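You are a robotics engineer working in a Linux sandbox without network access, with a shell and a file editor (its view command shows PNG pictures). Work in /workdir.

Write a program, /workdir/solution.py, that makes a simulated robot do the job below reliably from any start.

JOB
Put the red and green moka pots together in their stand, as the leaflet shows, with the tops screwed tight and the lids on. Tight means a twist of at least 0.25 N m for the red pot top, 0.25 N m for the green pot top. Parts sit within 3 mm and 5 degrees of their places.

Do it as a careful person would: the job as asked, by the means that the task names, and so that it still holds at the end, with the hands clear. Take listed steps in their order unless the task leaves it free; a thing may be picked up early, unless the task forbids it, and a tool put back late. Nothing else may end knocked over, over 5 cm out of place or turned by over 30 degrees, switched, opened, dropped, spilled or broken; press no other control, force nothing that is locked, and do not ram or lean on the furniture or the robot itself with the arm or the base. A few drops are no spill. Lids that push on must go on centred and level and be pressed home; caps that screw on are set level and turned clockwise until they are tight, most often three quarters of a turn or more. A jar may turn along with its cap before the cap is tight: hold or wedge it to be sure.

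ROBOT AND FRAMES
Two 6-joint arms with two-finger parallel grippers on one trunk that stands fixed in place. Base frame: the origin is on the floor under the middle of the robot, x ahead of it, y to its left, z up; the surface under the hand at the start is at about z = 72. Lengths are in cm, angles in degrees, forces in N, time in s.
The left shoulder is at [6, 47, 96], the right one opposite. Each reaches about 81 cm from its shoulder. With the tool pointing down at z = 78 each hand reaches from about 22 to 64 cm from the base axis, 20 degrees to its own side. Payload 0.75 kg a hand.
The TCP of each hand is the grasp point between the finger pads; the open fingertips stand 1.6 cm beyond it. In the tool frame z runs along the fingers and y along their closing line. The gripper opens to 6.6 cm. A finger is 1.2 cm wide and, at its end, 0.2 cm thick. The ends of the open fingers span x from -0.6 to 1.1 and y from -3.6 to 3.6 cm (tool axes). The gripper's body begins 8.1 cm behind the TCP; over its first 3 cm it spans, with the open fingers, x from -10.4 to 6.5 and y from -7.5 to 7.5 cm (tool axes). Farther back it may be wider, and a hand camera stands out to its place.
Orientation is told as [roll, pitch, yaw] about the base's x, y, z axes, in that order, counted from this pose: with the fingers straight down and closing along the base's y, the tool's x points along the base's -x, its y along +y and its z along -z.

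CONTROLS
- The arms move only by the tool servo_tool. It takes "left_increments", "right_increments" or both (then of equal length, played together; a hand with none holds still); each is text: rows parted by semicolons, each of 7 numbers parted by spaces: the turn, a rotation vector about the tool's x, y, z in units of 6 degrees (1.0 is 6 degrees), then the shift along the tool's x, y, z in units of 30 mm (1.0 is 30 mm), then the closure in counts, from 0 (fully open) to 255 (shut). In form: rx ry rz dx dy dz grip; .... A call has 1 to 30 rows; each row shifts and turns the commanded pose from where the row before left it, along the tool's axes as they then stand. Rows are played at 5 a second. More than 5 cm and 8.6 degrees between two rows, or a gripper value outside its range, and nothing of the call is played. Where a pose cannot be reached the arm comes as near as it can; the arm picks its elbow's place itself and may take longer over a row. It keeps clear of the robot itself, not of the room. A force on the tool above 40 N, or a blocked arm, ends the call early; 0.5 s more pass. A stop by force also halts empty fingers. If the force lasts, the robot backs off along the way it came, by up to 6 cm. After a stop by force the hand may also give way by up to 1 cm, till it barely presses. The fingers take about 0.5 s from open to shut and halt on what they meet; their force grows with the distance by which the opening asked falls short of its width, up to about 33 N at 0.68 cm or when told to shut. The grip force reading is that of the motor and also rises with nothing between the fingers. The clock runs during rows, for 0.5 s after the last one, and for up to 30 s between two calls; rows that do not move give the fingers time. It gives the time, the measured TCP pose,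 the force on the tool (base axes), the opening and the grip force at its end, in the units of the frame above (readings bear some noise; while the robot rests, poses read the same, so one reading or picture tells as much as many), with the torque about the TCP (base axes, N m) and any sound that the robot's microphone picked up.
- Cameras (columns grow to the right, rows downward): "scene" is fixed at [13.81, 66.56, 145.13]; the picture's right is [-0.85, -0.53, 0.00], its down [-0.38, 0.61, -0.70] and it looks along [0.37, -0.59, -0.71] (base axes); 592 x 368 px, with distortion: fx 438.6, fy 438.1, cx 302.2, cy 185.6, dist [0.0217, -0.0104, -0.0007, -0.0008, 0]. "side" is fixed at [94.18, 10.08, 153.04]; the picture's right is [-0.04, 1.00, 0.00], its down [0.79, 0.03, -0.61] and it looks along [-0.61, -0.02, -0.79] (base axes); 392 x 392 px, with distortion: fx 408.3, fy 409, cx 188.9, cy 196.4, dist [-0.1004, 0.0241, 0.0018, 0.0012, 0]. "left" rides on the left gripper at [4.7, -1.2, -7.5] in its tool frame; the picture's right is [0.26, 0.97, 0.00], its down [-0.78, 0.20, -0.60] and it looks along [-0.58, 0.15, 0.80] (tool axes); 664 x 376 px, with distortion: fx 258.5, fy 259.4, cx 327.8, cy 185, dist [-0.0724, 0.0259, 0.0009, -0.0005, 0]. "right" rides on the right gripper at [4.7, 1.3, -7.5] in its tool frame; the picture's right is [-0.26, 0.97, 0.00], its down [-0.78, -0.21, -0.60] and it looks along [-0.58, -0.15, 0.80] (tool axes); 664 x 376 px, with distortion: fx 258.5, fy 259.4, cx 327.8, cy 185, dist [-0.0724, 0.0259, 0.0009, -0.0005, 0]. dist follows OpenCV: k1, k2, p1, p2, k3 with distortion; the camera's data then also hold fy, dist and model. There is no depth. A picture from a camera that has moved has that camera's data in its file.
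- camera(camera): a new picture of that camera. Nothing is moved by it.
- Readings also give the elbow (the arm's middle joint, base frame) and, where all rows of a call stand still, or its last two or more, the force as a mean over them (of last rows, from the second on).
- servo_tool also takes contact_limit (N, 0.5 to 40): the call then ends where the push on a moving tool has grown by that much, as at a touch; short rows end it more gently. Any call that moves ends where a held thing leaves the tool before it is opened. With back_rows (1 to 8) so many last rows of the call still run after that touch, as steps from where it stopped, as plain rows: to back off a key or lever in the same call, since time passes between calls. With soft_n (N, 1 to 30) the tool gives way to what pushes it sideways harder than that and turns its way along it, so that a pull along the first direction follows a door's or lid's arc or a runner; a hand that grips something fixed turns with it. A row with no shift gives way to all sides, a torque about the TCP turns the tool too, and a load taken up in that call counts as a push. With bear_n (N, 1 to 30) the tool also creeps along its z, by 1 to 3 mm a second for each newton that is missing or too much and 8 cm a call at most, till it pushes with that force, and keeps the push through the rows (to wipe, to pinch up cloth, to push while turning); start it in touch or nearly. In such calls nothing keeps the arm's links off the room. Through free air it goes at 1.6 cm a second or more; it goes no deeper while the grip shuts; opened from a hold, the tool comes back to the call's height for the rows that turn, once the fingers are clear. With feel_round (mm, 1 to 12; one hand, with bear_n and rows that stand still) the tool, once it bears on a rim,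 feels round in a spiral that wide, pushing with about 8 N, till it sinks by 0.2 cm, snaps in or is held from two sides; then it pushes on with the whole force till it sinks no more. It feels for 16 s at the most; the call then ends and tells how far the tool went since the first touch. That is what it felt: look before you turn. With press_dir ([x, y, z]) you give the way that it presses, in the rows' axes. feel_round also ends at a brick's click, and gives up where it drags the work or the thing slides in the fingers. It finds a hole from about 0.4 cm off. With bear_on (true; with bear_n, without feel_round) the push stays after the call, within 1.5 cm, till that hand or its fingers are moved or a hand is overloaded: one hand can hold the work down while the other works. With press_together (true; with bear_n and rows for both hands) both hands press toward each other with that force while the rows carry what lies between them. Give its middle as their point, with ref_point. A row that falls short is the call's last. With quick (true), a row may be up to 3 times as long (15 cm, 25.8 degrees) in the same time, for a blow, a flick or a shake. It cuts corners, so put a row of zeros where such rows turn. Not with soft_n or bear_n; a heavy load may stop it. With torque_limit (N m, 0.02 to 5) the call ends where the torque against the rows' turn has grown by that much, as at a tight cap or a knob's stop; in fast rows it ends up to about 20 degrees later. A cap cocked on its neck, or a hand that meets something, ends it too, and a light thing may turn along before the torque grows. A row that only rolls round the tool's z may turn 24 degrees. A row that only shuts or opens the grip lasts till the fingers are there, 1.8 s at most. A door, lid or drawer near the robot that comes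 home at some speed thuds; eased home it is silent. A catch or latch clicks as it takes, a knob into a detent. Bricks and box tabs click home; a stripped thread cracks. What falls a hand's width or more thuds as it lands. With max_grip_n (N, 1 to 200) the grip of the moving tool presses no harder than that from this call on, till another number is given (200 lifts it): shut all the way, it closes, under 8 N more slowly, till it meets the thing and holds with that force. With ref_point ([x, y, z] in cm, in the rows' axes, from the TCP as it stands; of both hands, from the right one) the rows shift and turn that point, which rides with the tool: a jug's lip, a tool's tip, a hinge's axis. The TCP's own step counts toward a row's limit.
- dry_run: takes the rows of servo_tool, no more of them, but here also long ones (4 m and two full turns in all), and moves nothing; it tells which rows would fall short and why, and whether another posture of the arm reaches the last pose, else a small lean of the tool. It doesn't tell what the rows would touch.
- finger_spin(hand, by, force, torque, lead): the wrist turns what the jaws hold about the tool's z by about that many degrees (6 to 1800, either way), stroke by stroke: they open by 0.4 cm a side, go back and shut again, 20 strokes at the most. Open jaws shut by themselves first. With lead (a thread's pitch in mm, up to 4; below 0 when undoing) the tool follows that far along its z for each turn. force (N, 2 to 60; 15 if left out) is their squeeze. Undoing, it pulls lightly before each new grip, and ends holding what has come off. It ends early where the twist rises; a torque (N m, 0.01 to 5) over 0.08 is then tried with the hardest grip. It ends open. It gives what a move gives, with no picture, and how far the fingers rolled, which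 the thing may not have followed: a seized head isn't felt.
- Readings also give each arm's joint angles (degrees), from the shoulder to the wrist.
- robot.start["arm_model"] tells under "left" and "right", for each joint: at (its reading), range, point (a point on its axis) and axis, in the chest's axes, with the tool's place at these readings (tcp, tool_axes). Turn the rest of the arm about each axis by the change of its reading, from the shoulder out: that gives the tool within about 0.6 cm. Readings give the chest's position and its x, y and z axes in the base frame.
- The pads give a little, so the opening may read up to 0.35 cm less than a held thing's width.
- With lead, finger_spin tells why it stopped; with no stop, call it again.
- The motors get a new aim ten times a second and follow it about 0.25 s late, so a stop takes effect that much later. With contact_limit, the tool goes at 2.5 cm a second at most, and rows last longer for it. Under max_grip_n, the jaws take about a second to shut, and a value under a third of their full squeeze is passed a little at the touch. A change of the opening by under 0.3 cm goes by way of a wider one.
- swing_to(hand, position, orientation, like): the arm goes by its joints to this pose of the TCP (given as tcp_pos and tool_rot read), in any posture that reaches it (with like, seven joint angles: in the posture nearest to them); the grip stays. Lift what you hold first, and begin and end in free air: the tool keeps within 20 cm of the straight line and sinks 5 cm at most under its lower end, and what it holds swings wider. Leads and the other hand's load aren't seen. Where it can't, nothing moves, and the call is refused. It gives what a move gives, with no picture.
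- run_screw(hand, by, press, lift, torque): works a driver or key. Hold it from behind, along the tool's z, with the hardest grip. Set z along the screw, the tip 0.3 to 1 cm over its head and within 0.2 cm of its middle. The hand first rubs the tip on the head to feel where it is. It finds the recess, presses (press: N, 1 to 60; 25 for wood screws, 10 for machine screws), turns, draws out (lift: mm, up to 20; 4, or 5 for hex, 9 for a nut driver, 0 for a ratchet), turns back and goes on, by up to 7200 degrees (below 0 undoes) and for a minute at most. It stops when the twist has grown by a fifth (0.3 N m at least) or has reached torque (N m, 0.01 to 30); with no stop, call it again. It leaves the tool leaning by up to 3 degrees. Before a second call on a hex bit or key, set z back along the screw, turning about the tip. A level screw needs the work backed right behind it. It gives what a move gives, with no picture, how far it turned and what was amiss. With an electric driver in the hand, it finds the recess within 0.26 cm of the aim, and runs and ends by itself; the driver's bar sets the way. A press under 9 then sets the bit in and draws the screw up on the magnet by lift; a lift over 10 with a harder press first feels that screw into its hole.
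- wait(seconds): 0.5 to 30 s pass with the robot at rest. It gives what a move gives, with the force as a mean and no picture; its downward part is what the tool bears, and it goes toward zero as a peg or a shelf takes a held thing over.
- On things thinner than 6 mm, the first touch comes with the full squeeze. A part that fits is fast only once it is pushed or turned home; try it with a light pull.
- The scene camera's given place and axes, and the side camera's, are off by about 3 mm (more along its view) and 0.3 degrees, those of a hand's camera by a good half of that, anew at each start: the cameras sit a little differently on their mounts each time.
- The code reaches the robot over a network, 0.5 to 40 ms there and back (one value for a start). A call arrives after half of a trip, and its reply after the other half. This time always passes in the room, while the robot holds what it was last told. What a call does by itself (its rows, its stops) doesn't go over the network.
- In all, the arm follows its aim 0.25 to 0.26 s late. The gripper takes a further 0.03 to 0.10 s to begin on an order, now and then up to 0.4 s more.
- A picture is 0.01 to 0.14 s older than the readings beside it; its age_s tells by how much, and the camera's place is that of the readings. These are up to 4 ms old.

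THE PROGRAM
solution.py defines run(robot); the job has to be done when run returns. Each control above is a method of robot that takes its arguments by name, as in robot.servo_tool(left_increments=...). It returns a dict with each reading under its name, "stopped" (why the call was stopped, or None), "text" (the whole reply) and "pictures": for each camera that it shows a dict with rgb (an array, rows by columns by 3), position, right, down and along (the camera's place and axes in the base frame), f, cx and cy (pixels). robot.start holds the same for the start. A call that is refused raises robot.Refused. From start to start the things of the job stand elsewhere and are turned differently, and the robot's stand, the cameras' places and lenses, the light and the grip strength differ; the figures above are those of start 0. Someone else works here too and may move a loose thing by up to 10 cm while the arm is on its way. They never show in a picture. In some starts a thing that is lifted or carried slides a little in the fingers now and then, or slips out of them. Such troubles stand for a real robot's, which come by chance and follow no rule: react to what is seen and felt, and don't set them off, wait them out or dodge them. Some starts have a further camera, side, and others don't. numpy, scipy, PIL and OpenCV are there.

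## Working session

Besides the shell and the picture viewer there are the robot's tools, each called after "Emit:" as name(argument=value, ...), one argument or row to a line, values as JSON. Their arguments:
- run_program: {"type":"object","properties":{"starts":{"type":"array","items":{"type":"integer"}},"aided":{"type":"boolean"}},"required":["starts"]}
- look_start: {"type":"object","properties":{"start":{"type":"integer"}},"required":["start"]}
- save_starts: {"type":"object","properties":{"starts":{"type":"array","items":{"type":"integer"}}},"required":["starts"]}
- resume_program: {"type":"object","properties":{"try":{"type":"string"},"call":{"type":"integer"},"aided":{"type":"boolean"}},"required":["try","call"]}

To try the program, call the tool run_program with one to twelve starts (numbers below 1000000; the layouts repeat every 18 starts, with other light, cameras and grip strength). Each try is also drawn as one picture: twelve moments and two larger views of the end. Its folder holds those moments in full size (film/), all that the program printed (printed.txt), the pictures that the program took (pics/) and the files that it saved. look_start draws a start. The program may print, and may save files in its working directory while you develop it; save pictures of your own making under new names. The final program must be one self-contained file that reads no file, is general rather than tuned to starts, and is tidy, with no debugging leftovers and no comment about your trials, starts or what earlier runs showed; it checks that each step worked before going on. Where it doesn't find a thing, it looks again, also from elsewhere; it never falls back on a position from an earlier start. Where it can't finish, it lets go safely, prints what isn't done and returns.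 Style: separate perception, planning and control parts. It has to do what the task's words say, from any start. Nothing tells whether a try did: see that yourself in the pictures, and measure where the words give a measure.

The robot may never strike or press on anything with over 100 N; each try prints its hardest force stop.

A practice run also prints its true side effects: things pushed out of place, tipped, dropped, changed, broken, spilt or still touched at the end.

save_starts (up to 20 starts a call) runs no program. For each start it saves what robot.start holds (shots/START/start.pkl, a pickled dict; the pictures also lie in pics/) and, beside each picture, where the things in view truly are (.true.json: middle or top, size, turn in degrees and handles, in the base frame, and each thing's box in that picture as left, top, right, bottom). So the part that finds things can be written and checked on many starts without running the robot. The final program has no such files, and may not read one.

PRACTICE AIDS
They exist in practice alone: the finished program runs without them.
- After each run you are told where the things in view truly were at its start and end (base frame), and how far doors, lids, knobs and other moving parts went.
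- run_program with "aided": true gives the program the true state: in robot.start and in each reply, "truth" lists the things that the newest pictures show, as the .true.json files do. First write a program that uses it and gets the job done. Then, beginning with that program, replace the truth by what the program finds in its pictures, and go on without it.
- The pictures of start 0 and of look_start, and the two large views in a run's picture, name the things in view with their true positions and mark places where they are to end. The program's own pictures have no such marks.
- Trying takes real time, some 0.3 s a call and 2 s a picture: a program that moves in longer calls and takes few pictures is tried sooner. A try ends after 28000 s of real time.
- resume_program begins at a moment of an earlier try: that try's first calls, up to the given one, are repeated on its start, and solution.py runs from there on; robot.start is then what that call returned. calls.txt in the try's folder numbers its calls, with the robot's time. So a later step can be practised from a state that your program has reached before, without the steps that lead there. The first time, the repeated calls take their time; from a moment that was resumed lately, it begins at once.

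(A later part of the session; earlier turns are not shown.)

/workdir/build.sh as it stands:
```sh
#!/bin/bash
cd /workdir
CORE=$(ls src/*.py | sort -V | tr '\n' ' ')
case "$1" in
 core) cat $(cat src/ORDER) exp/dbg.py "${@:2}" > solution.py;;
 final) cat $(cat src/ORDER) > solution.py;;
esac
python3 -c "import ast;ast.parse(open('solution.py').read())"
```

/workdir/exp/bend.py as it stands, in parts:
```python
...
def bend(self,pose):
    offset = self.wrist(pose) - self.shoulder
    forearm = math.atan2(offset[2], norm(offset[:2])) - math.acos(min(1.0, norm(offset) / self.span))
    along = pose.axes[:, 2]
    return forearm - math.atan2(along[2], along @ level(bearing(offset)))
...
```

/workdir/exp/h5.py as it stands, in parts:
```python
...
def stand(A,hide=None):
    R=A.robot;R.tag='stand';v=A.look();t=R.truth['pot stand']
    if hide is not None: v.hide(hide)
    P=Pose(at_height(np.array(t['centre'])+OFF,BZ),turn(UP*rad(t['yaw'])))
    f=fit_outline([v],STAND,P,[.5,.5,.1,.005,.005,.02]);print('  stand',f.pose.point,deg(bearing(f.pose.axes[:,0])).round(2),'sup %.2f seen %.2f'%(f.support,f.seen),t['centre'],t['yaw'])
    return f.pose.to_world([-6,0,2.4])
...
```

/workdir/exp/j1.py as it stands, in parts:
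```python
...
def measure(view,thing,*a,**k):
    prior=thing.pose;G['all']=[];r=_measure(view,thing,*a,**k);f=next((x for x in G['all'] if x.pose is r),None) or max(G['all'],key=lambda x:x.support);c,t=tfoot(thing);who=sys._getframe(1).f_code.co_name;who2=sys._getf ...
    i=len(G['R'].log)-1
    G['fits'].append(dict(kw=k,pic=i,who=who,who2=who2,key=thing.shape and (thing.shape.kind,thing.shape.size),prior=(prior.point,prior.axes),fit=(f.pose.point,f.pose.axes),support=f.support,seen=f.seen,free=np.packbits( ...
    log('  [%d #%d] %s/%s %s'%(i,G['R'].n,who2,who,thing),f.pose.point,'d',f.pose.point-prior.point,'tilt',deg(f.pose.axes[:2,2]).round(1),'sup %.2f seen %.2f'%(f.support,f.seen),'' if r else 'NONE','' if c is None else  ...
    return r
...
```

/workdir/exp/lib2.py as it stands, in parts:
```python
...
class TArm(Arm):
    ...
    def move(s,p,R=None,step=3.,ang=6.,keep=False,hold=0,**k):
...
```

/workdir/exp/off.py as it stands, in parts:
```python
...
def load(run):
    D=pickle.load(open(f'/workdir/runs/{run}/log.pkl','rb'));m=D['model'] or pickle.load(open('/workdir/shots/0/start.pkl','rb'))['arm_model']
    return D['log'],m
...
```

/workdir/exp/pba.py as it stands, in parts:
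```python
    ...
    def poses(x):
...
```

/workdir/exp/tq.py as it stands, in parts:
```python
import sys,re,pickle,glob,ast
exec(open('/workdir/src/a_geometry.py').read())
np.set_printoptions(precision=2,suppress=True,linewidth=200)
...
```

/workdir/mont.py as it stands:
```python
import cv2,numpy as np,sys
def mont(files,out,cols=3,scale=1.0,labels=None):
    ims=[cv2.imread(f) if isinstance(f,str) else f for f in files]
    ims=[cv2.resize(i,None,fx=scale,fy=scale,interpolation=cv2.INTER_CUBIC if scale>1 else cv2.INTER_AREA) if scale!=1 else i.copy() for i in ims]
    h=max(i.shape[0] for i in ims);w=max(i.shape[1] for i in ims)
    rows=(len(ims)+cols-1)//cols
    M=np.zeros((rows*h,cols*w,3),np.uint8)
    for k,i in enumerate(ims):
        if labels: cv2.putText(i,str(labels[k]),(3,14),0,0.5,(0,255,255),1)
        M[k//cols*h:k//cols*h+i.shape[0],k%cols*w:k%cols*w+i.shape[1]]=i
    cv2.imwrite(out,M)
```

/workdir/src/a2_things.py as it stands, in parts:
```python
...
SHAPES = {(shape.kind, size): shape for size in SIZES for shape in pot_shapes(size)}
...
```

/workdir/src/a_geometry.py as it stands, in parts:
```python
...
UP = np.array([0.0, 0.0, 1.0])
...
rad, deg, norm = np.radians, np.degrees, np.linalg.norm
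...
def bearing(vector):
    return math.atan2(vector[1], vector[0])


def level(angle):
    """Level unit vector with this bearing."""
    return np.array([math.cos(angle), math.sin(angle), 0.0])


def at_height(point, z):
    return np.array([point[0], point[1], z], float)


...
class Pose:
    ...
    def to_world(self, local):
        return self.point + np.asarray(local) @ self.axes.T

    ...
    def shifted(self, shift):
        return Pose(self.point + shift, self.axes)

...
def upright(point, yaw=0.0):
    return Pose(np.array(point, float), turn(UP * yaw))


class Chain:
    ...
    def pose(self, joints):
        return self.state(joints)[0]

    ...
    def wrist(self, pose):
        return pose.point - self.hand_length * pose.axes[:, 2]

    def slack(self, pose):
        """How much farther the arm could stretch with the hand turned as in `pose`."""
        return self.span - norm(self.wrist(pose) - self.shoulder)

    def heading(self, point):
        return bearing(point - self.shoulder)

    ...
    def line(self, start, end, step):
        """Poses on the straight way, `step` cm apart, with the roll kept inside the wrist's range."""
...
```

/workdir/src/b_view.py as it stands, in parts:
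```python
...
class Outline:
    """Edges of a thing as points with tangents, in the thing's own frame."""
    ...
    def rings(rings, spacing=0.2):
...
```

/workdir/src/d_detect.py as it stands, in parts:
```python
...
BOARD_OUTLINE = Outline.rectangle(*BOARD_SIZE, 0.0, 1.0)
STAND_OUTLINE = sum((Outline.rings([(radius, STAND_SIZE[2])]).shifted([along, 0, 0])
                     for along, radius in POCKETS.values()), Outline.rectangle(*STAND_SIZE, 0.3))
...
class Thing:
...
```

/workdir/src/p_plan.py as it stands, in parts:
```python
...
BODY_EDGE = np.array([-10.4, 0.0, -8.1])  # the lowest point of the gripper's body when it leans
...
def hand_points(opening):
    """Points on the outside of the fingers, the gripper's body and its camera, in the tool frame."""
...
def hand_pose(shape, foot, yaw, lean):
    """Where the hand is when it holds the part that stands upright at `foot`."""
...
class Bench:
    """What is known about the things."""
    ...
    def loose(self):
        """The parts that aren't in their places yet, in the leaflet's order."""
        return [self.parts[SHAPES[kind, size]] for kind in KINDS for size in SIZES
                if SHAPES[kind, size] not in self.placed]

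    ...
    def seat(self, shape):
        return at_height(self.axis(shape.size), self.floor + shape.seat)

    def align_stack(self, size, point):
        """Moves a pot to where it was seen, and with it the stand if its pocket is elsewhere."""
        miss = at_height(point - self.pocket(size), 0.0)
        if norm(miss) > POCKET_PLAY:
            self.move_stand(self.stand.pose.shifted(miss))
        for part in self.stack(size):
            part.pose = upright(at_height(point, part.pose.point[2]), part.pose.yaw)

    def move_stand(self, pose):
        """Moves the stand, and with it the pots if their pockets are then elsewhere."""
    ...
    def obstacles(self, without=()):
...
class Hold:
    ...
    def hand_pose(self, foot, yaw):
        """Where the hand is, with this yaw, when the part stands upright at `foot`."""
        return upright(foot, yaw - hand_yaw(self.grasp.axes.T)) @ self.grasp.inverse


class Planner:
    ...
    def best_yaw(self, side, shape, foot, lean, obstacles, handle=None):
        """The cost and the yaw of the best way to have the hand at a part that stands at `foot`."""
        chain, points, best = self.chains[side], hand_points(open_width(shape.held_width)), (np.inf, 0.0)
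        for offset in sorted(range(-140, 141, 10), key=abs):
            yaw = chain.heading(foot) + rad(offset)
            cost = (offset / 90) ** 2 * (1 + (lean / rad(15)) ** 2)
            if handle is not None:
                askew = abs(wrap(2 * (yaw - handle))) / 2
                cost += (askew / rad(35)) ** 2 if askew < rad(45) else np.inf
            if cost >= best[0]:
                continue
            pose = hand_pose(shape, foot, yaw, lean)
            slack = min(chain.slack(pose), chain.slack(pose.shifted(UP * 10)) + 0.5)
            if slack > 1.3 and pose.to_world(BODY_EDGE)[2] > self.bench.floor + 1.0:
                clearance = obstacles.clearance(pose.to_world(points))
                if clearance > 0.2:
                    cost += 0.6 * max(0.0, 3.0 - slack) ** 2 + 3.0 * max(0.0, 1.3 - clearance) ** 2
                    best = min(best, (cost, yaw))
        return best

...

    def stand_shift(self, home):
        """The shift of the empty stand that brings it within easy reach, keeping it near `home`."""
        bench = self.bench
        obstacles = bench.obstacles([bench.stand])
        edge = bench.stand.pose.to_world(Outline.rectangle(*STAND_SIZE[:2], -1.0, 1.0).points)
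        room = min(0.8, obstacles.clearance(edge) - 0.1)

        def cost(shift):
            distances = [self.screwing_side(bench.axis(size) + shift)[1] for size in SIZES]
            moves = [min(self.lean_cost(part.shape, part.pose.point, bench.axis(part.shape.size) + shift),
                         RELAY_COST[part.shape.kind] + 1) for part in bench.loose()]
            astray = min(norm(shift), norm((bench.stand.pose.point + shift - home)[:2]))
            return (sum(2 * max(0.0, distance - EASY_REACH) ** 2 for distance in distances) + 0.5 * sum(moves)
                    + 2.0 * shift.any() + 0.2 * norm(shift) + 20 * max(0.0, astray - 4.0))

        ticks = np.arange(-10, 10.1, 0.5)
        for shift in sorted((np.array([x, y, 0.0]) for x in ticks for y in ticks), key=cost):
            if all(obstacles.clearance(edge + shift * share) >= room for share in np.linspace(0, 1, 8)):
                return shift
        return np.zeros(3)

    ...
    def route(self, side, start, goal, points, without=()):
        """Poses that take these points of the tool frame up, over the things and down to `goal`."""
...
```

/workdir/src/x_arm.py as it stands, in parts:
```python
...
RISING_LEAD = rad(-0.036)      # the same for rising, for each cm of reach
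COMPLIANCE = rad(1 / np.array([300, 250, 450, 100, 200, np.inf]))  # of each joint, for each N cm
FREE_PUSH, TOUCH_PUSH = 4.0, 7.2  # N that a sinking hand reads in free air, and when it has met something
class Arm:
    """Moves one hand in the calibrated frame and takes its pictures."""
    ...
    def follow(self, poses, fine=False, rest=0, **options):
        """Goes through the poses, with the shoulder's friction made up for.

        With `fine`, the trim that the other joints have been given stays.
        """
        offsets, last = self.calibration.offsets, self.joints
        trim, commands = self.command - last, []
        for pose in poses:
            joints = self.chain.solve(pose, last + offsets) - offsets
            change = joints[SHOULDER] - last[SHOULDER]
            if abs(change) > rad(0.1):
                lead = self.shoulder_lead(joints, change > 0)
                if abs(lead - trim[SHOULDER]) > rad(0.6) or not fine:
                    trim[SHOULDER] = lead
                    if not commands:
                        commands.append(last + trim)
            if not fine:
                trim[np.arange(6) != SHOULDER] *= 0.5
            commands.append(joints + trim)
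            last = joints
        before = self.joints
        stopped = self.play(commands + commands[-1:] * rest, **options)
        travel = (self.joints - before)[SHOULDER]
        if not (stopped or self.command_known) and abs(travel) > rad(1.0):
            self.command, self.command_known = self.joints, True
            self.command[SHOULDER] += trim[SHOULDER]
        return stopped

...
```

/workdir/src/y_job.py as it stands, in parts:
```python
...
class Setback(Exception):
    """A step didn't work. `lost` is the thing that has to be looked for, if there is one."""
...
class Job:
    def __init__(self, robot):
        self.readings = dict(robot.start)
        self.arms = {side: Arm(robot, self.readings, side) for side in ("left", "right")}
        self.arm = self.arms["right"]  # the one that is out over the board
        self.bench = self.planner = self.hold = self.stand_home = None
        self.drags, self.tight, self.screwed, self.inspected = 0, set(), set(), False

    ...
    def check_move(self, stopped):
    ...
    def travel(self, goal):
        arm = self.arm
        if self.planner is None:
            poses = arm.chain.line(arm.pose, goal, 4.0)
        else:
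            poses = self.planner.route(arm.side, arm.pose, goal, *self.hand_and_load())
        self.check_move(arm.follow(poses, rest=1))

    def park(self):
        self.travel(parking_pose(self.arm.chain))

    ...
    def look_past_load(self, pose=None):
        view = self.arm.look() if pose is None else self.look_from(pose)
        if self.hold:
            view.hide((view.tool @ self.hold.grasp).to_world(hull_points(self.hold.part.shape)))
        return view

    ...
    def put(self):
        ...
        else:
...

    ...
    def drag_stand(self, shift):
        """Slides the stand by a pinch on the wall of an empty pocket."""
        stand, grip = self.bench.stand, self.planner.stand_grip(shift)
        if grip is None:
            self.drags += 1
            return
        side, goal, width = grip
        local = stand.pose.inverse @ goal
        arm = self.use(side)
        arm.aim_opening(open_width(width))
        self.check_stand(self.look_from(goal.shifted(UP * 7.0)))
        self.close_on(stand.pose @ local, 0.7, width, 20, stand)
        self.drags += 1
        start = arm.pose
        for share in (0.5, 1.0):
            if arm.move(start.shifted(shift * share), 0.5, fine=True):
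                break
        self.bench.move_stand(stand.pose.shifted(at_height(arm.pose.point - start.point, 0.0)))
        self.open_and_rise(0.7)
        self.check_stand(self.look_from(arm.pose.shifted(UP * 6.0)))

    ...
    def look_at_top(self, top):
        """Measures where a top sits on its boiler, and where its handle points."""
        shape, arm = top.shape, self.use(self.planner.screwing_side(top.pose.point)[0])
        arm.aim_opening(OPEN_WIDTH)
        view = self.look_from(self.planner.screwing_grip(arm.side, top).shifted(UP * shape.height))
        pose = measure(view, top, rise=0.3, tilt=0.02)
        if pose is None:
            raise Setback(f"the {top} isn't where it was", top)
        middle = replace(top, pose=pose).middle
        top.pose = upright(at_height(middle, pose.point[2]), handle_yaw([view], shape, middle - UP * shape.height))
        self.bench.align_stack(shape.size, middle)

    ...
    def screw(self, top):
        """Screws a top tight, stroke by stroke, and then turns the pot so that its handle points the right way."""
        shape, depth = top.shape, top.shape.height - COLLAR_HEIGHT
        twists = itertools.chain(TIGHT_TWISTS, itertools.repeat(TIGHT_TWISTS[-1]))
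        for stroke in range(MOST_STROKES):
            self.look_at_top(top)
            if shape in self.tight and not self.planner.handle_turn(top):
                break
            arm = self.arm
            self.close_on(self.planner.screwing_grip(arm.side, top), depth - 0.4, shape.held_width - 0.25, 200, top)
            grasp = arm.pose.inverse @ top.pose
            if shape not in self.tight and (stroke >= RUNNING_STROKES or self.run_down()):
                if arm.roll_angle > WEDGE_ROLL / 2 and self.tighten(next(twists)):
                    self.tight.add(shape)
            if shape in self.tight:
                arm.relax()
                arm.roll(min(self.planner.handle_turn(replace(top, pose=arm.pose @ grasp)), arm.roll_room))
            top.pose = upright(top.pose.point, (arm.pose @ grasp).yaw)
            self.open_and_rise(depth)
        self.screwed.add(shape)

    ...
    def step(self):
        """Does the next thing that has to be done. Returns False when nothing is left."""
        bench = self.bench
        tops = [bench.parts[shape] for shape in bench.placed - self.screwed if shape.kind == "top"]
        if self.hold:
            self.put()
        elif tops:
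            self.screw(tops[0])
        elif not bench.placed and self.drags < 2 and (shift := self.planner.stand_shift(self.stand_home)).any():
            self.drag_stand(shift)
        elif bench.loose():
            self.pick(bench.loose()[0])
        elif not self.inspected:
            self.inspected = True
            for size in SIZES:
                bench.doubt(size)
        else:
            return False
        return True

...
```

```bash
cd /workdir; cat > /tmp/e1.py <<'EOF'
import sys; sys.path.insert(0,'exp'); from sub import *
sub('src/a_geometry.py','''    def heading(self, point):''','''    def bend(self, pose):
        """How far the hand is bent down from the forearm's line. Near zero the wrist can't follow."""
        offset, along = self.wrist(pose) - self.shoulder, pose.axes[:, 2]
        forearm = math.atan2(offset[2], norm(offset[:2])) - math.acos(min(1.0, norm(offset) / self.span))
        return forearm - math.atan2(along[2], along @ level(bearing(offset)))

    def heading(self, point):''')
sub('src/p_plan.py','''            slack = min(chain.slack(pose), chain.slack(pose.shifted(UP * 10)) + 0.5)
            if slack > 1.3 and pose.to_world(BODY_EDGE)[2] > self.bench.floor + 1.0:
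                clearance = obstacles.clearance(pose.to_world(points))
                if clearance > 0.2:
                    cost += 0.6 * max(0.0, 3.0 - slack) ** 2 + 3.0 * max(0.0, 1.3 - clearance) ** 2
                    best = min(best, (cost, yaw))
''','''            slack, bend = min(chain.slack(pose), chain.slack(pose.shifted(UP * 10)) + 0.5), deg(chain.bend(pose))
            if slack > 1.3 and bend > 14 and pose.to_world(BODY_EDGE)[2] > self.bench.floor + 1.0:
                clearance = obstacles.clearance(pose.to_world(points))
                if clearance > 0.2:
                    cost += np.dot([0.6, 0.04, 3.0], np.maximum([3.0 - slack, 20 - bend, 1.3 - clearance], 0.0) ** 2)
                    best = min(best, (cost, yaw))
''')
sub('src/x_arm.py','''        trim, commands = self.command - last, []''','''        trim, commands = np.clip(self.command - last, -MOST_TRIM, MOST_TRIM), []''')
sub('src/x_arm.py','''COMPLIANCE = ''','''MOST_TRIM = rad(4.0)           # of any joint's command from its reading
COMPLIANCE = ''')
sub('src/y_job.py','''        self.check_move(arm.follow(poses, rest=1))
''','''        self.check_move(arm.follow(poses, rest=1))
        if self.planner is not None and norm(arm.pose.point - poses[-1].point) > 3.0:
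            raise Setback(f"the {arm.side} hand didn't get where it was sent")
''')
sub('src/p_plan.py','''    def stand_shift(self, home):
        """The shift of the empty stand that brings it within easy reach, keeping it near `home`."""''','''    def stand_shift(self, home, dragged):
        """The shift of the empty stand that brings it within easy reach.

        It stays near `home`, or near where it would be if it hadn't been `dragged` so far already.
        """''')
sub('src/p_plan.py','astray = min(norm(shift), norm(','astray = min(norm(dragged + shift), norm(')
sub('src/y_job.py','''        self.drags, self.tight, self.screwed, self.inspected = 0, set(), set(), False''','''        self.drags, self.tight, self.screwed, self.inspected = [], set(), set(), False''')
sub('src/y_job.py','''        if grip is None:
            self.drags += 1
            return''','''        if grip is None:
            self.drags.append(np.zeros(3))
            return''')
sub('src/y_job.py','''        self.drags += 1
        start = arm.pose
''','''        start = arm.pose
''')
sub('src/y_job.py','''        self.bench.move_stand(stand.pose.shifted(at_height(arm.pose.point - start.point, 0.0)))
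''','''        self.drags.append(at_height(arm.pose.point - start.point, 0.0))
        self.bench.move_stand(stand.pose.shifted(self.drags[-1]))
''')
sub('src/y_job.py','''        elif not bench.placed and self.drags < 2 and (shift := self.planner.stand_shift(self.stand_home)).any():''','''        elif may_drag and (shift := self.planner.stand_shift(self.stand_home, sum(self.drags))).any():''')
sub('src/y_job.py','''        if self.hold:
            self.put()
        elif tops:''','''        may_drag = not bench.placed and len(self.drags) < 2
        if self.hold:
            self.put()
        elif tops:''')
sub('src/y_job.py','''            top.pose = upright(top.pose.point, (arm.pose @ grasp).yaw)
''','''            top.pose = upright(top.pose.point, (arm.pose @ grasp).yaw)
            self.bench.align_stack(shape.size, (arm.pose @ grasp).point)
''')
sub('src/y_job.py','pose = measure(view, top, rise=0.3, tilt=0.02)','pose = measure(view, top, span=1.2, rise=0.3, tilt=0.02)')
EOF
python3 /tmp/e1.py && ./build.sh core exp/j1.py exp/go.py; ls exp; cat exp/off.py
```

```text
a2.py
a3.py
a4.py
ba.py
bend.py
bias.py
cal.py
d2.py
d3.py
dbg.py
det.py
det2.py
det3.py
dims.py
dist.py
e1.py
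e10.py
e11.py
e12.py
e13.py
e2.py
e3.py
e4.py
e5.py
e6.py
e7.py
e8.py
e9.py
ev.py
fin.py
fing.py
fit.py
fv.py
gaps.py
geo.py
go.py
h5.py
j1.py
k1.py
k2.py
k3.py
lib0.py
lib1.py
lib2.py
logm.py
ls1.py
off.py
pba.py
plan.py
prof.py
pv.py
q1.py
q2.py
q3.py
q4.py
refit.py
rel.py
s1.py
s2.py
side.py
side2.py
sub.py
sup.py
tilt1.py
tilt2.py
tq.py
tq2.py
tw.py
vis.py
"""offline: load the core + a log, rebuild views"""
import sys,pickle
sys.path.insert(0,'/workdir')
from mont import mont
exec(''.join(open('/workdir/'+f).read() for f in open('/workdir/src/ORDER').read().split()+['exp/dbg.py']))
class Fake:
    def __init__(s,l): s.l=l
    def camera(s,camera): return {'pictures':{camera:s.l['pic']}}
def view_of(l,model,cal=None):
    rd=dict(l['read']);rd['arm_model']=model
    A=Arm(Fake(l),rd,l['cam']);x=CALX[l['cam']].copy();x[:6]=rad(x[:6]);x[9:]=rad(x[9:]);A.calibration.values=x if cal is None else cal
    return A.look()
def load(run):
    D=pickle.load(open(f'/workdir/runs/{run}/log.pkl','rb'));m=D['model'] or pickle.load(open('/workdir/shots/0/start.pkl','rb'))['arm_model']
    return D['log'],m
def draw(v,outl,pose,scale=3,crop=None,half=110):
    im=cv2.resize(v.rgb[:,:,::-1],None,fx=scale,fy=scale,interpolation=cv2.INTER_CUBIC)
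    px=v.project(pose.to_world(outl.points))
    for p in px: cv2.circle(im,tuple(((p+.5)*scale-.5).round().astype(int)),1,(0,255,0),-1)
    c=(px.mean(0) if crop is None else np.array(crop))*scale
    im=cv2.copyMakeBorder(im,*[half*scale]*4,cv2.BORDER_CONSTANT);c=c.astype(int)
    return im[c[1]:c[1]+2*half*scale,c[0]:c[0]+2*half*scale]

NAMES={('boiler','large'):'large boiler',('boiler','small'):'small boiler',('funnel','large'):'large filled funnel',('funnel','small'):'small filled funnel',('gasket','large'):'large gasket',('gasket','small'):'small gasket',('plate','large'):'large filter plate',('plate','small'):'small filter plate',('top','large'):'red pot top',('top','small'):'green pot top',('lid','large'):'red pot lid',('lid','small'):'green pot lid'}
def foot(T,key):
    t=T[NAMES[key]];c=at_height(t['centre'],t['foot_top_z'][0])
    return c+1.6*level(rad(t['yaw'])) if key[0]=='top' else c
```

```bash
cd /workdir/exp; cat > pl2.py <<'EOF'
from off import *
import glob
S0=pickle.load(open('/workdir/shots/0/start.pkl','rb'))
def bench_of(S):
    b=Bench(Thing(BOARD_OUTLINE,Pose(*S['board'])),Thing(STAND_OUTLINE,Pose(*S['stand'])),{SHAPES[k]:Thing(Outline.rings(SHAPES[k].rings),Pose(*p),SHAPES[k]) for k,p in S['parts'].items()})
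    b.placed={SHAPES[k] for k in S['placed']};return b
if __name__=='__main__':
  for r in sys.argv[1:]:
    for d in sorted(glob.glob(f'/workdir/runs/{r}*')):
        try: SS=pickle.load(open(d+'/states.pkl','rb'))
        except Exception: continue
        out=[]
        for n,S in SS.items():
            if S['hold']: continue
            b=bench_of(S)
            if not b.loose(): continue
            rd=dict(S0,arm_model=S['model']);ch={s:Arm(None,rd,s).chain for s in('left','right')}
            P=Planner(ch,b);part=b.loose()[0];m=P.move(part)
            if m is None: out.append(f'{part} NONE');continue
            c=ch[m.side];a=hand_pose(part.shape,part.pose.point,m.pick_yaw,m.lean);e=hand_pose(part.shape,b.seat(part.shape) if m.spot is None else m.spot,m.place_yaw,m.lean)
            R=P.route(m.side,a,e,hand_points(3),[part]);mb=min(deg(c.bend(p)) for p in [a]+R)
            if mb<22 or m.cost>9: out.append(f'{part} {m.side} lean {deg(m.lean):.0f} cost {m.cost:.1f} {"relay" if m.spot is not None else ""} bend {mb:.0f};')
        print(d[-11:],*out,flush=True)
EOF
time python3 pl2.py 030 029
```

```text
030_start90 small lid right lean 21 cost 2.5  bend 20;
030_start91 large funnel right lean 33 cost 7.4  bend 19; small lid right lean 15 cost 1.2  bend 22;
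030_start92 large gasket left lean 18 cost 3.3  bend 20; large lid left lean 24 cost 2.8  bend 19; large lid left lean 24 cost 2.9  bend 19;
030_start93
030_start94
030_start95 large funnel right lean 6 cost 12.4 relay bend 50; small lid right lean 21 cost 2.4  bend 21;
030_start96 large funnel right lean 30 cost 4.7  bend 19;
030_start97
030_start98 large funnel left lean 27 cost 4.7  bend 19;
030_start99 small plate left lean 33 cost 9.3  bend 20;
029_start75
029_start76
029_start78
029_start84 small lid right lean 15 cost 1.1  bend 22;
029_start85
029_start86 small plate left lean 30 cost 9.0  bend 19; small top right lean 27 cost 14.1 relay bend 48; large lid left lean 9 cost 0.5  bend 19; large lid left lean 9 cost 0.5  bend 19;
029_start87
029_start88
029_start89 large funnel right lean 39 cost 9.9  bend 18; small lid right lean 21 cost 2.5  bend 19;
real	0m37.830s
user	0m37.800s
sys	0m0.146s
```

```bash
cd /workdir; cp -r src src_1235
```

```text
(no output)
```

Emit:
run_program(
  starts=[92,100,101,102,103,104,105,106,107,108],
  aided=true,
)

```text
start 92: the program ran to its end; ended at 1385 s after 1320 calls; force stops 0; side effects: none; picture: runs/031_start92/film.png
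truly, at the start (base frame, cm): pot stand middle [43.0, -2.2, 74.4], turned 87.0 degrees; large boiler middle [32.6, 12.9, 76.3], turned -91.0 degrees; large filled funnel middle [57.3, -7.9, 75.9], turned 125.0 degrees; large gasket middle [36.6, 21.9, 73.6], turned -100.0 degrees; large filter plate middle [55.1, 13.0, 74.5], turned -91.0 degrees; red pot lid middle [41.7, 14.1, 74.7], turned -177.0 degrees; small boiler middle [31.1, -10.4, 75.9], turned -55.0 degrees; small filled funnel middle [51.7, 0.7, 75.5], turned -69.0 degrees; small gasket middle [30.4, 3.6, 73.6], turned 92.0 degrees; small filter plate middle [54.9, -15.0, 74.5], turned -91.0 degrees; green pot lid middle [30.4, -21.9, 74.7], turned -173.0 degrees; red pot top middle [56.2, 20.6, 76.9], turned 172.0 degrees; green pot top middle [50.5, -24.0, 76.4], turned -17.0 degrees; moka parts board middle [43.5, -0.9, 73.4], turned -91.0 degrees; yellow bar cloth middle [35.3, 35.5, 74.1]; walnut divider middle [37.7, -42.5, 73.0], turned -90.0 degrees
truly, at the end (base frame, cm): pot stand middle [40.5, 0.0, 74.4], turned 83.0 degrees; large boiler middle [39.8, -6.0, 77.8], turned 71.0 degrees; large filled funnel middle [39.8, -6.0, 78.3], turned -57.0 degrees; large gasket middle [39.8, -6.0, 81.0], turned 84.0 degrees; large filter plate middle [39.7, -6.1, 81.8], turned 19.0 degrees; red pot lid middle [39.8, -6.0, 87.9], turned -170.0 degrees; small boiler middle [41.3, 6.1, 77.4], turned -151.0 degrees; small filled funnel middle [41.4, 6.1, 77.9], turned -180.0 degrees; small gasket middle [41.3, 6.1, 80.2], turned -40.0 degrees; small filter plate middle [41.3, 6.1, 81.0], turned -179.0 degrees; green pot lid middle [41.4, 6.1, 86.1], turned -146.0 degrees; red pot top middle [39.6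, -7.6, 83.3], turned 83.0 degrees; green pot top middle [41.3, 4.5, 82.0], turned 88.0 degrees; walnut divider middle [37.7, -42.5, 73.0], turned -90.0 degrees; yellow bar cloth middle [35.3, 35.5, 74.1]; red napkin middle [51.1, 34.3, 73.6]
Setback: the large boiler isn't where it was
Setback: the large boiler didn't stay where it was put
Setback: the small gasket didn't go in
Both pots are put together.
calls 1320 pics 132 t 1384.7 real 988

start 100: the program ran to its end; ended at 1134 s after 1160 calls; force stops 0; side effects: none; picture: runs/031_start100/film.png
truly, at the start (base frame, cm): pot stand middle [41.5, 10.8, 74.4], turned -87.0 degrees; large boiler middle [30.5, 27.7, 76.3], turned -86.0 degrees; large filled funnel middle [53.8, 9.6, 75.9], turned 49.0 degrees; large gasket middle [31.4, 7.4, 73.6], turned -157.0 degrees; large filter plate middle [51.5, 26.0, 74.5], turned -90.0 degrees; red pot lid middle [31.0, 37.9, 74.7], turned -152.0 degrees; small boiler middle [29.0, -1.7, 75.9], turned -90.0 degrees; small filled funnel middle [52.4, 32.5, 75.5], turned -85.0 degrees; small gasket middle [27.0, 16.5, 73.6], turned -165.0 degrees; small filter plate middle [51.5, -2.0, 74.5], turned -90.0 degrees; green pot lid middle [26.4, -12.0, 74.7], turned 67.0 degrees; red pot top middle [41.6, 33.0, 76.9], turned 180.0 degrees; green pot top middle [41.6, -9.0, 76.4], turned 180.0 degrees; moka parts board middle [40.0, 12.0, 73.4], turned -90.0 degrees; walnut divider middle [32.7, -27.5, 73.0], turned -90.0 degrees; walnut divider middle [50.0, -27.5, 73.0], turned -90.0 degrees
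truly, at the end (base frame, cm): pot stand middle [41.5, 10.5, 74.4], turned -88.0 degrees; large boiler middle [41.4, 16.6, 77.8], turned -110.0 degrees; large gasket middle [41.4, 16.6, 81.0], turned 165.0 degrees; large filter plate middle [41.4, 16.6, 81.8], turned -134.0 degrees; red pot lid middle [41.4, 16.5, 87.9], turned -173.0 degrees; small boiler middle [41.7, 4.5, 77.4], turned 107.0 degrees; small gasket middle [41.7, 4.5, 80.2], turned 15.0 degrees; green pot lid middle [41.8, 4.5, 86.1], turned 90.0 degrees; red pot top middle [41.3, 18.2, 83.3], turned -86.0 degrees; green pot top middle [41.6, 6.1, 82.0], turned -84.0 degrees; yellow bar cloth middle [30.4, 50.4, 74.1]; red napkin middle [46.1, 49.2, 73.6]; walnut divider middle [32.7, -27.5, 73.0], turned -90.0 degrees; walnut divider middle [50.0, -27.5, 73.0], turned -90.0 degrees; cork ring middle [50.0, 69.5, 72.7], turned -90.0 degrees; oak linen tray middle [54.2, -27.5, 73.8], turned -90.0 degrees
Setback: the large top slipped in the fingers
Setback: the small top isn't in the hand as it was
Both pots are put together.
calls 1160 pics 102 t 1134.2 real 866

start 101: the program ran to its end; ended at 1102 s after 1115 calls; force stops 0; side effects: none; picture: runs/031_start101/film.png
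truly, at the start (base frame, cm): pot stand middle [45.5, 17.0, 74.4], turned -90.0 degrees; large boiler middle [34.0, 30.7, 76.3], turned -90.0 degrees; large filled funnel middle [56.5, 12.0, 75.9], turned -90.0 degrees; large gasket middle [34.0, 12.5, 73.6], turned -90.0 degrees; large filter plate middle [56.5, 31.0, 74.5], turned -90.0 degrees; red pot lid middle [33.9, 42.9, 74.7], turned -44.0 degrees; small boiler middle [36.6, 4.9, 75.9], turned 8.0 degrees; small filled funnel middle [59.7, 20.2, 75.5], turned 51.0 degrees; small gasket middle [34.9, 20.6, 73.6], turned -72.0 degrees; small filter plate middle [56.5, 3.0, 74.5], turned -90.0 degrees; green pot lid middle [36.9, -4.3, 74.7], turned 160.0 degrees; red pot top middle [53.5, 40.6, 76.9], turned -87.0 degrees; green pot top middle [46.6, -4.0, 76.4], turned -180.0 degrees; moka parts board middle [45.0, 17.0, 73.4], turned -90.0 degrees; walnut divider middle [37.7, -22.5, 73.0], turned -90.0 degrees; yellow bar cloth middle [35.4, 55.4, 74.1]
truly, at the end (base frame, cm): pot stand middle [45.2, 17.2, 74.4], turned -92.0 degrees; large boiler middle [45.5, 23.2, 77.8], turned 67.0 degrees; large filled funnel middle [45.5, 23.1, 78.3], turned 67.0 degrees; large gasket middle [45.6, 23.1, 81.0], turned 81.0 degrees; large filter plate middle [45.5, 23.1, 81.8], turned 47.0 degrees; red pot lid middle [45.5, 23.1, 87.9], turned -66.0 degrees; small boiler middle [45.1, 11.3, 77.4], turned 178.0 degrees; small filled funnel middle [45.1, 11.3, 77.9], turned -149.0 degrees; small gasket middle [45.1, 11.3, 80.2], turned 85.0 degrees; small filter plate middle [45.1, 11.3, 81.0], turned 74.0 degrees; green pot lid middle [45.1, 11.3, 86.1], turned 176.0 degrees; red pot top middle [45.5, 24.7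, 83.3], turned -90.0 degrees; green pot top middle [45.1, 12.9, 82.0], turned -89.0 degrees; yellow bar cloth middle [35.4, 55.4, 74.1]; red napkin middle [51.1, 54.2, 73.6]; walnut divider middle [37.7, -22.5, 73.0], turned -90.0 degrees
Both pots are put together.
calls 1115 pics 89 t 1101.8 real 879

start 102: the program ran to its end; ended at 1162 s after 1132 calls; force stops 0; side effects: none; picture: runs/031_start102/film.png
truly, at the start (base frame, cm): pot stand middle [43.9, 7.2, 74.4], turned -90.0 degrees; large boiler middle [32.4, 20.9, 76.3], turned -90.0 degrees; large filled funnel middle [57.2, 14.0, 75.9], turned 171.0 degrees; large gasket middle [40.8, -10.1, 73.6], turned -40.0 degrees; large filter plate middle [54.9, 21.2, 74.5], turned -90.0 degrees; red pot lid middle [36.0, 31.0, 74.7], turned 109.0 degrees; small boiler middle [29.3, -2.8, 75.9], turned 117.0 degrees; small filled funnel middle [56.6, 28.3, 75.5], turned 125.0 degrees; small gasket middle [32.4, 11.7, 73.6], turned -90.0 degrees; small filter plate middle [54.9, -6.8, 74.5], turned -90.0 degrees; green pot lid middle [31.8, -14.6, 74.7], turned 30.0 degrees; red pot top middle [46.4, 26.0, 76.9], turned 74.0 degrees; green pot top middle [51.3, -14.7, 76.4], turned 145.0 degrees; moka parts board middle [43.4, 7.2, 73.4], turned -90.0 degrees; yellow bar cloth middle [35.3, 45.5, 74.1]; red napkin middle [51.1, 44.3, 73.6]
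truly, at the end (base frame, cm): pot stand middle [40.6, 7.8, 74.4], turned -91.0 degrees; large boiler middle [40.8, 13.8, 77.8], turned -92.0 degrees; large gasket middle [40.8, 13.9, 81.0], turned 54.0 degrees; large filter plate middle [40.8, 14.0, 81.8], turned -113.0 degrees; red pot lid middle [40.8, 13.8, 87.9], turned 94.0 degrees; small boiler middle [40.4, 1.8, 77.4], turned 40.0 degrees; small filled funnel middle [40.4, 1.9, 77.9], turned -2.0 degrees; small gasket middle [40.4, 1.9, 80.2], turned 119.0 degrees; small filter plate middle [40.4, 1.9, 81.0], turned -180.0 degrees; green pot lid middle [40.4, 1.8, 86.1], turned 33.0 degrees; red pot top middle [40.7, 15.4, 83.3], turned -88.0 degrees; green pot top middle [40.3, 3.4, 82.0], turned -87.0 degrees; yellow bar cloth middle [35.3, 45.5, 74.1]; walnut divider middle [37.7, -32.5, 73.0], turned -90.0 degrees; red napkin middle [51.1, 44.3, 73.6]; walnut divider middle [55.0, -32.5, 73.0], turned -90.0 degrees
Setback: the large gasket didn't go in
Both pots are put together.
calls 1132 pics 91 t 1162.0 real 874

start 103: the program ran to its end; ended at 1123 s after 1110 calls; force stops 0; side effects: none; picture: runs/031_start103/film.png
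truly, at the start (base frame, cm): pot stand middle [40.8, 12.3, 74.4], turned -91.0 degrees; large boiler middle [29.4, 26.1, 76.3], turned -91.0 degrees; large filled funnel middle [54.1, 9.7, 75.9], turned -165.0 degrees; large gasket middle [29.2, 7.9, 73.6], turned -91.0 degrees; large filter plate middle [51.9, 26.2, 74.5], turned -91.0 degrees; red pot lid middle [29.5, 35.4, 74.7], turned -91.0 degrees; small boiler middle [29.1, -1.3, 75.9], turned -91.0 degrees; small filled funnel middle [49.7, -11.1, 75.5], turned 79.0 degrees; small gasket middle [29.3, 16.9, 73.6], turned -91.0 degrees; small filter plate middle [51.6, -1.8, 74.5], turned -91.0 degrees; green pot lid middle [29.1, -10.6, 74.7], turned -91.0 degrees; red pot top middle [38.7, 36.0, 76.9], turned 107.0 degrees; green pot top middle [41.0, -6.0, 76.4], turned 149.0 degrees; moka parts board middle [40.3, 12.3, 73.4], turned -91.0 degrees; walnut divider middle [32.7, -27.5, 73.0], turned -90.0 degrees; moka leaflet middle [69.9, 12.5, 85.3], turned -88.0 degrees
truly, at the end (base frame, cm): pot stand middle [39.9, 12.8, 74.4], turned -88.0 degrees; large boiler middle [39.7, 18.9, 77.8], turned -102.0 degrees; large filled funnel middle [39.6, 19.0, 78.3], turned 180.0 degrees; large gasket middle [39.6, 19.0, 81.0], turned -91.0 degrees; large filter plate middle [39.6, 19.0, 81.8], turned -125.0 degrees; red pot lid middle [39.6, 18.9, 87.9], turned -102.0 degrees; small boiler middle [40.1, 6.9, 77.4], turned -80.0 degrees; small filled funnel middle [40.1, 6.8, 77.9], turned 76.0 degrees; small gasket middle [40.0, 6.9, 80.2], turned -113.0 degrees; small filter plate middle [40.1, 6.9, 81.0], turned -92.0 degrees; green pot lid middle [40.1, 6.9, 86.1], turned -72.0 degrees; red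 pot top middle [39.6, 20.5, 83.3], turned -88.0 degrees; green pot top middle [39.9, 8.5, 82.0], turned -84.0 degrees; yellow bar cloth middle [30.3, 50.5, 74.1]; red napkin middle [46.1, 49.3, 73.6]; walnut divider middle [32.7, -27.5, 73.0], turned -90.0 degrees
Setback: the small plate isn't where it was
Setback: the small top didn't go in
Both pots are put together.
calls 1110 pics 97 t 1122.5 real 886

start 104: the program ran to its end; ended at 1154 s after 1118 calls; force stops 0; side effects: none; picture: runs/031_start104/film.png
truly, at the start (base frame, cm): pot stand middle [47.6, 11.9, 74.4], turned 86.0 degrees; large boiler middle [34.0, 30.7, 76.3], turned -90.0 degrees; large filled funnel middle [57.7, 38.7, 75.9], turned -178.0 degrees; large gasket middle [34.0, 12.5, 73.6], turned -90.0 degrees; large filter plate middle [56.5, 31.0, 74.5], turned -90.0 degrees; red pot lid middle [34.8, 40.7, 74.7], turned 116.0 degrees; small boiler middle [36.1, 2.2, 75.9], turned -13.0 degrees; small filled funnel middle [43.2, 26.7, 75.5], turned 115.0 degrees; small gasket middle [31.7, 23.2, 73.6], turned -118.0 degrees; small filter plate middle [56.5, 3.0, 74.5], turned -90.0 degrees; green pot lid middle [34.0, -6.0, 74.7], turned -90.0 degrees; red pot top middle [47.4, 40.0, 76.9], turned 54.0 degrees; green pot top middle [51.9, -5.4, 76.4], turned -18.0 degrees; moka parts board middle [45.0, 17.0, 73.4], turned -90.0 degrees; walnut divider middle [37.7, -22.5, 73.0], turned -90.0 degrees; walnut divider middle [55.0, -22.5, 73.0], turned -90.0 degrees
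truly, at the end (base frame, cm): pot stand middle [46.0, 13.1, 74.4], turned 86.0 degrees; large boiler middle [45.7, 7.1, 77.8], turned -133.0 degrees; large filled funnel middle [45.7, 7.1, 78.3], turned 113.0 degrees; large gasket middle [45.7, 7.2, 81.0], turned -121.0 degrees; large filter plate middle [45.7, 7.2, 81.8], turned -154.0 degrees; red pot lid middle [45.7, 7.1, 87.9], turned 104.0 degrees; small boiler middle [46.4, 19.2, 77.4], turned -25.0 degrees; small filled funnel middle [46.5, 19.2, 77.9], turned 73.0 degrees; small gasket middle [46.5, 19.2, 80.2], turned -150.0 degrees; small filter plate middle [46.5, 19.2, 81.0], turned -114.0 degrees; green pot lid middle [46.4, 19.2, 86.1], turned -63.0 degrees; red pot top middle [45.6, 5.6, 83.3], turned 86.0 degrees; green pot top middle [46.3, 17.6, 82.0], turned 86.0 degrees; yellow bar cloth middle [35.3, 55.5, 74.1]; red napkin middle [51.1, 54.3, 73.6]; walnut divider middle [37.7, -22.5, 73.0], turned -90.0 degrees
Setback: the small top isn't where it was
Both pots are put together.
calls 1118 pics 96 t 1153.5 real 907

start 105: the program ran to its end; ended at 1087 s after 1094 calls; force stops 0; side effects: none; picture: runs/031_start105/film.png
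truly, at the start (base frame, cm): pot stand middle [40.5, 17.0, 74.4], turned -90.0 degrees; large boiler middle [29.0, 30.7, 76.3], turned -90.0 degrees; large filled funnel middle [49.1, 20.6, 75.9], turned 68.0 degrees; large gasket middle [28.0, 14.0, 73.6], turned 29.0 degrees; large filter plate middle [51.5, 31.0, 74.5], turned -90.0 degrees; red pot lid middle [26.1, 42.7, 74.7], turned -2.0 degrees; small boiler middle [29.0, 3.3, 75.9], turned -90.0 degrees; small filled funnel middle [35.5, 2.7, 75.5], turned -87.0 degrees; small gasket middle [29.0, 21.5, 73.6], turned -90.0 degrees; small filter plate middle [51.5, 3.0, 74.5], turned -90.0 degrees; green pot lid middle [27.9, -5.7, 74.7], turned -104.0 degrees; red pot top middle [42.9, 36.3, 76.9], turned 86.0 degrees; green pot top middle [46.6, -5.6, 76.4], turned 24.0 degrees; moka parts board middle [40.0, 17.0, 73.4], turned -90.0 degrees; walnut divider middle [32.7, -22.5, 73.0], turned -90.0 degrees; red napkin middle [46.1, 54.2, 73.6]
truly, at the end (base frame, cm): pot stand middle [40.3, 17.2, 74.4], turned -89.0 degrees; large boiler middle [40.2, 23.3, 77.8], turned -103.0 degrees; large filled funnel middle [40.2, 23.4, 78.3], turned 50.0 degrees; large gasket middle [40.2, 23.4, 81.0], turned 29.0 degrees; large filter plate middle [40.2, 23.4, 81.8], turned -127.0 degrees; red pot lid middle [40.3, 23.3, 87.9], turned -24.0 degrees; small boiler middle [40.3, 11.3, 77.4], turned -102.0 degrees; small filled funnel middle [40.3, 11.3, 77.9], turned -84.0 degrees; small gasket middle [40.2, 11.3, 80.2], turned -112.0 degrees; small filter plate middle [40.3, 11.3, 81.0], turned -103.0 degrees; green pot lid middle [40.3, 11.3, 86.1], turned -80.0 degrees; red pot top middle [40.2, 24.9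, 83.3], turned -89.0 degrees; green pot top middle [40.2, 12.9, 82.0], turned -87.0 degrees; yellow bar cloth middle [30.4, 55.4, 74.1]; red napkin middle [46.1, 54.2, 73.6]; walnut divider middle [32.7, -22.5, 73.0], turned -90.0 degrees
Both pots are put together.
calls 1094 pics 88 t 1087.1 real 818

start 106: the program ran to its end; ended at 1054 s after 1053 calls; force stops 0; side effects: none; picture: runs/031_start106/film.png
truly, at the start (base frame, cm): pot stand middle [40.2, 22.9, 74.4], turned -90.0 degrees; large boiler middle [28.6, 36.6, 76.3], turned -90.0 degrees; large filled funnel middle [53.8, 20.0, 75.9], turned 148.0 degrees; large gasket middle [29.8, 19.0, 73.6], turned -122.0 degrees; large filter plate middle [51.1, 37.0, 74.5], turned -90.0 degrees; red pot lid middle [28.4, 48.2, 74.7], turned 149.0 degrees; small boiler middle [30.3, 10.3, 75.9], turned -32.0 degrees; small filled funnel middle [54.1, 27.0, 75.5], turned -178.0 degrees; small gasket middle [28.6, 27.4, 73.6], turned -90.0 degrees; small filter plate middle [51.3, 9.0, 74.5], turned -90.0 degrees; green pot lid middle [29.8, -1.1, 74.7], turned -18.0 degrees; red pot top middle [41.5, 45.5, 76.9], turned 125.0 degrees; green pot top middle [42.7, 5.1, 76.4], turned 106.0 degrees; moka parts board middle [39.7, 22.9, 73.4], turned -90.0 degrees; walnut divider middle [32.7, -17.5, 73.0], turned -90.0 degrees; walnut divider middle [50.0, -17.5, 73.0], turned -90.0 degrees
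truly, at the end (base frame, cm): pot stand middle [40.2, 22.8, 74.4], turned -92.0 degrees; large boiler middle [40.4, 28.9, 77.8], turned -119.0 degrees; large filled funnel middle [40.4, 28.9, 78.3], turned 127.0 degrees; large gasket middle [40.4, 28.9, 81.0], turned -140.0 degrees; large filter plate middle [40.4, 29.0, 81.8], turned -137.0 degrees; red pot lid middle [40.4, 28.8, 87.9], turned 118.0 degrees; small boiler middle [40.1, 16.9, 77.4], turned -20.0 degrees; small filled funnel middle [40.2, 16.9, 77.9], turned 155.0 degrees; small gasket middle [40.2, 16.9, 80.2], turned -108.0 degrees; small filter plate middle [40.2, 16.9, 81.0], turned -110.0 degrees; green pot lid middle [40.1, 16.9, 86.1], turned 4.0 degrees; red pot top middle [40.4, 30.5, 83.3], turned -89.0 degrees; green pot top middle [40.0, 18.5, 81.9], turned -87.0 degrees; yellow bar cloth middle [30.4, 60.4, 74.1]; red napkin middle [46.1, 59.2, 73.6]; moka parts board middle [39.7, 22.9, 73.4], turned -90.0 degrees
Both pots are put together.
calls 1053 pics 84 t 1054.4 real 830

start 107: the program ran to its end; ended at 1049 s after 1014 calls; force stops 0; side effects: none; picture: runs/031_start107/film.png
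truly, at the start (base frame, cm): pot stand middle [44.9, 6.9, 74.4], turned -91.0 degrees; large boiler middle [33.5, 20.8, 76.3], turned -91.0 degrees; large filled funnel middle [53.4, -13.9, 75.9], turned 26.0 degrees; large gasket middle [32.3, -0.5, 73.6], turned 74.0 degrees; large filter plate middle [56.0, 20.8, 74.5], turned -91.0 degrees; red pot lid middle [33.7, 30.1, 74.7], turned -91.0 degrees; small boiler middle [30.3, -8.8, 75.9], turned -180.0 degrees; small filled funnel middle [55.6, 27.1, 75.5], turned 107.0 degrees; small gasket middle [32.9, 9.7, 73.6], turned -174.0 degrees; small filter plate middle [55.7, -7.2, 74.5], turned -91.0 degrees; green pot lid middle [30.4, -16.5, 74.7], turned -2.0 degrees; red pot top middle [44.6, 29.0, 76.9], turned 104.0 degrees; green pot top middle [43.9, -10.3, 76.4], turned 51.0 degrees; moka parts board middle [44.4, 6.9, 73.4], turned -91.0 degrees; yellow bar cloth middle [35.4, 45.4, 74.1]; walnut divider middle [37.7, -32.5, 73.0], turned -90.0 degrees
truly, at the end (base frame, cm): pot stand middle [41.9, 9.0, 74.4], turned -90.0 degrees; large boiler middle [42.0, 15.1, 77.8], turned -101.0 degrees; large filled funnel middle [42.1, 15.1, 78.3], turned 9.0 degrees; large gasket middle [42.1, 15.1, 81.0], turned 35.0 degrees; large filter plate middle [42.0, 15.2, 81.8], turned -124.0 degrees; red pot lid middle [42.1, 15.0, 87.9], turned -100.0 degrees; small boiler middle [41.9, 3.1, 77.4], turned -87.0 degrees; small filled funnel middle [41.9, 3.1, 77.9], turned 157.0 degrees; small gasket middle [41.9, 3.1, 80.2], turned -146.0 degrees; green pot lid middle [41.9, 3.1, 86.1], turned 41.0 degrees; red pot top middle [41.9, 16.6, 83.3], turned -86.0 degrees; green pot top middle [41.8, 4.7,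 82.0], turned -87.0 degrees; yellow bar cloth middle [35.4, 45.4, 74.1]; walnut divider middle [37.7, -32.5, 73.0], turned -90.0 degrees; red napkin middle [51.1, 44.2, 73.6]; walnut divider middle [55.0, -32.5, 73.0], turned -90.0 degrees
Both pots are put together.
calls 1014 pics 86 t 1049.3 real 815

start 108: the program ran to its end; ended at 1124 s after 1105 calls; force stops 0; side effects: none; picture: runs/031_start108/film.png
truly, at the start (base frame, cm): pot stand middle [44.9, 9.1, 74.4], turned -90.0 degrees; large boiler middle [33.3, 22.7, 76.3], turned -90.0 degrees; large filled funnel middle [57.7, 32.8, 75.9], turned -165.0 degrees; large gasket middle [33.4, 4.5, 73.6], turned -90.0 degrees; large filter plate middle [55.8, 23.1, 74.5], turned -90.0 degrees; red pot lid middle [31.0, 32.5, 74.7], turned -89.0 degrees; small boiler middle [36.0, -4.4, 75.9], turned -176.0 degrees; small filled funnel middle [55.4, -13.8, 75.5], turned 5.0 degrees; small gasket middle [33.3, 13.5, 73.6], turned -90.0 degrees; small filter plate middle [55.9, -4.9, 74.5], turned -90.0 degrees; green pot lid middle [35.3, -14.2, 74.7], turned 120.0 degrees; red pot top middle [45.8, 30.1, 76.9], turned -180.0 degrees; green pot top middle [46.0, -11.9, 76.4], turned -180.0 degrees; moka parts board middle [44.4, 9.1, 73.4], turned -90.0 degrees; walnut divider middle [37.7, -32.5, 73.0], turned -90.0 degrees; walnut divider middle [55.0, -32.5, 73.0], turned -90.0 degrees
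truly, at the end (base frame, cm): pot stand middle [42.4, 10.0, 74.4], turned -89.0 degrees; large boiler middle [42.3, 16.1, 77.8], turned -106.0 degrees; large filled funnel middle [42.3, 16.1, 78.3], turned 151.0 degrees; large gasket middle [42.3, 16.1, 81.0], turned -143.0 degrees; large filter plate middle [42.3, 16.2, 81.8], turned -126.0 degrees; red pot lid middle [42.3, 16.0, 87.9], turned -100.0 degrees; small boiler middle [42.5, 4.1, 77.4], turned 119.0 degrees; small filled funnel middle [42.5, 4.1, 77.9], turned -59.0 degrees; small gasket middle [42.5, 4.1, 80.2], turned 128.0 degrees; small filter plate middle [42.5, 4.2, 81.0], turned -178.0 degrees; green pot lid middle [42.6, 4.1, 86.1], turned 157.0 degrees; red pot top middle [42.2, 17.7, 83.3], turned -85.0 degrees; green pot top middle [42.4, 5.6, 81.9], turned -85.0 degrees; yellow bar cloth middle [35.4, 45.4, 74.1]; walnut divider middle [37.7, -32.5, 73.0], turned -90.0 degrees; red napkin middle [51.1, 44.2, 73.6]
Both pots are put together.
calls 1105 pics 87 t 1123.8 real 843
```

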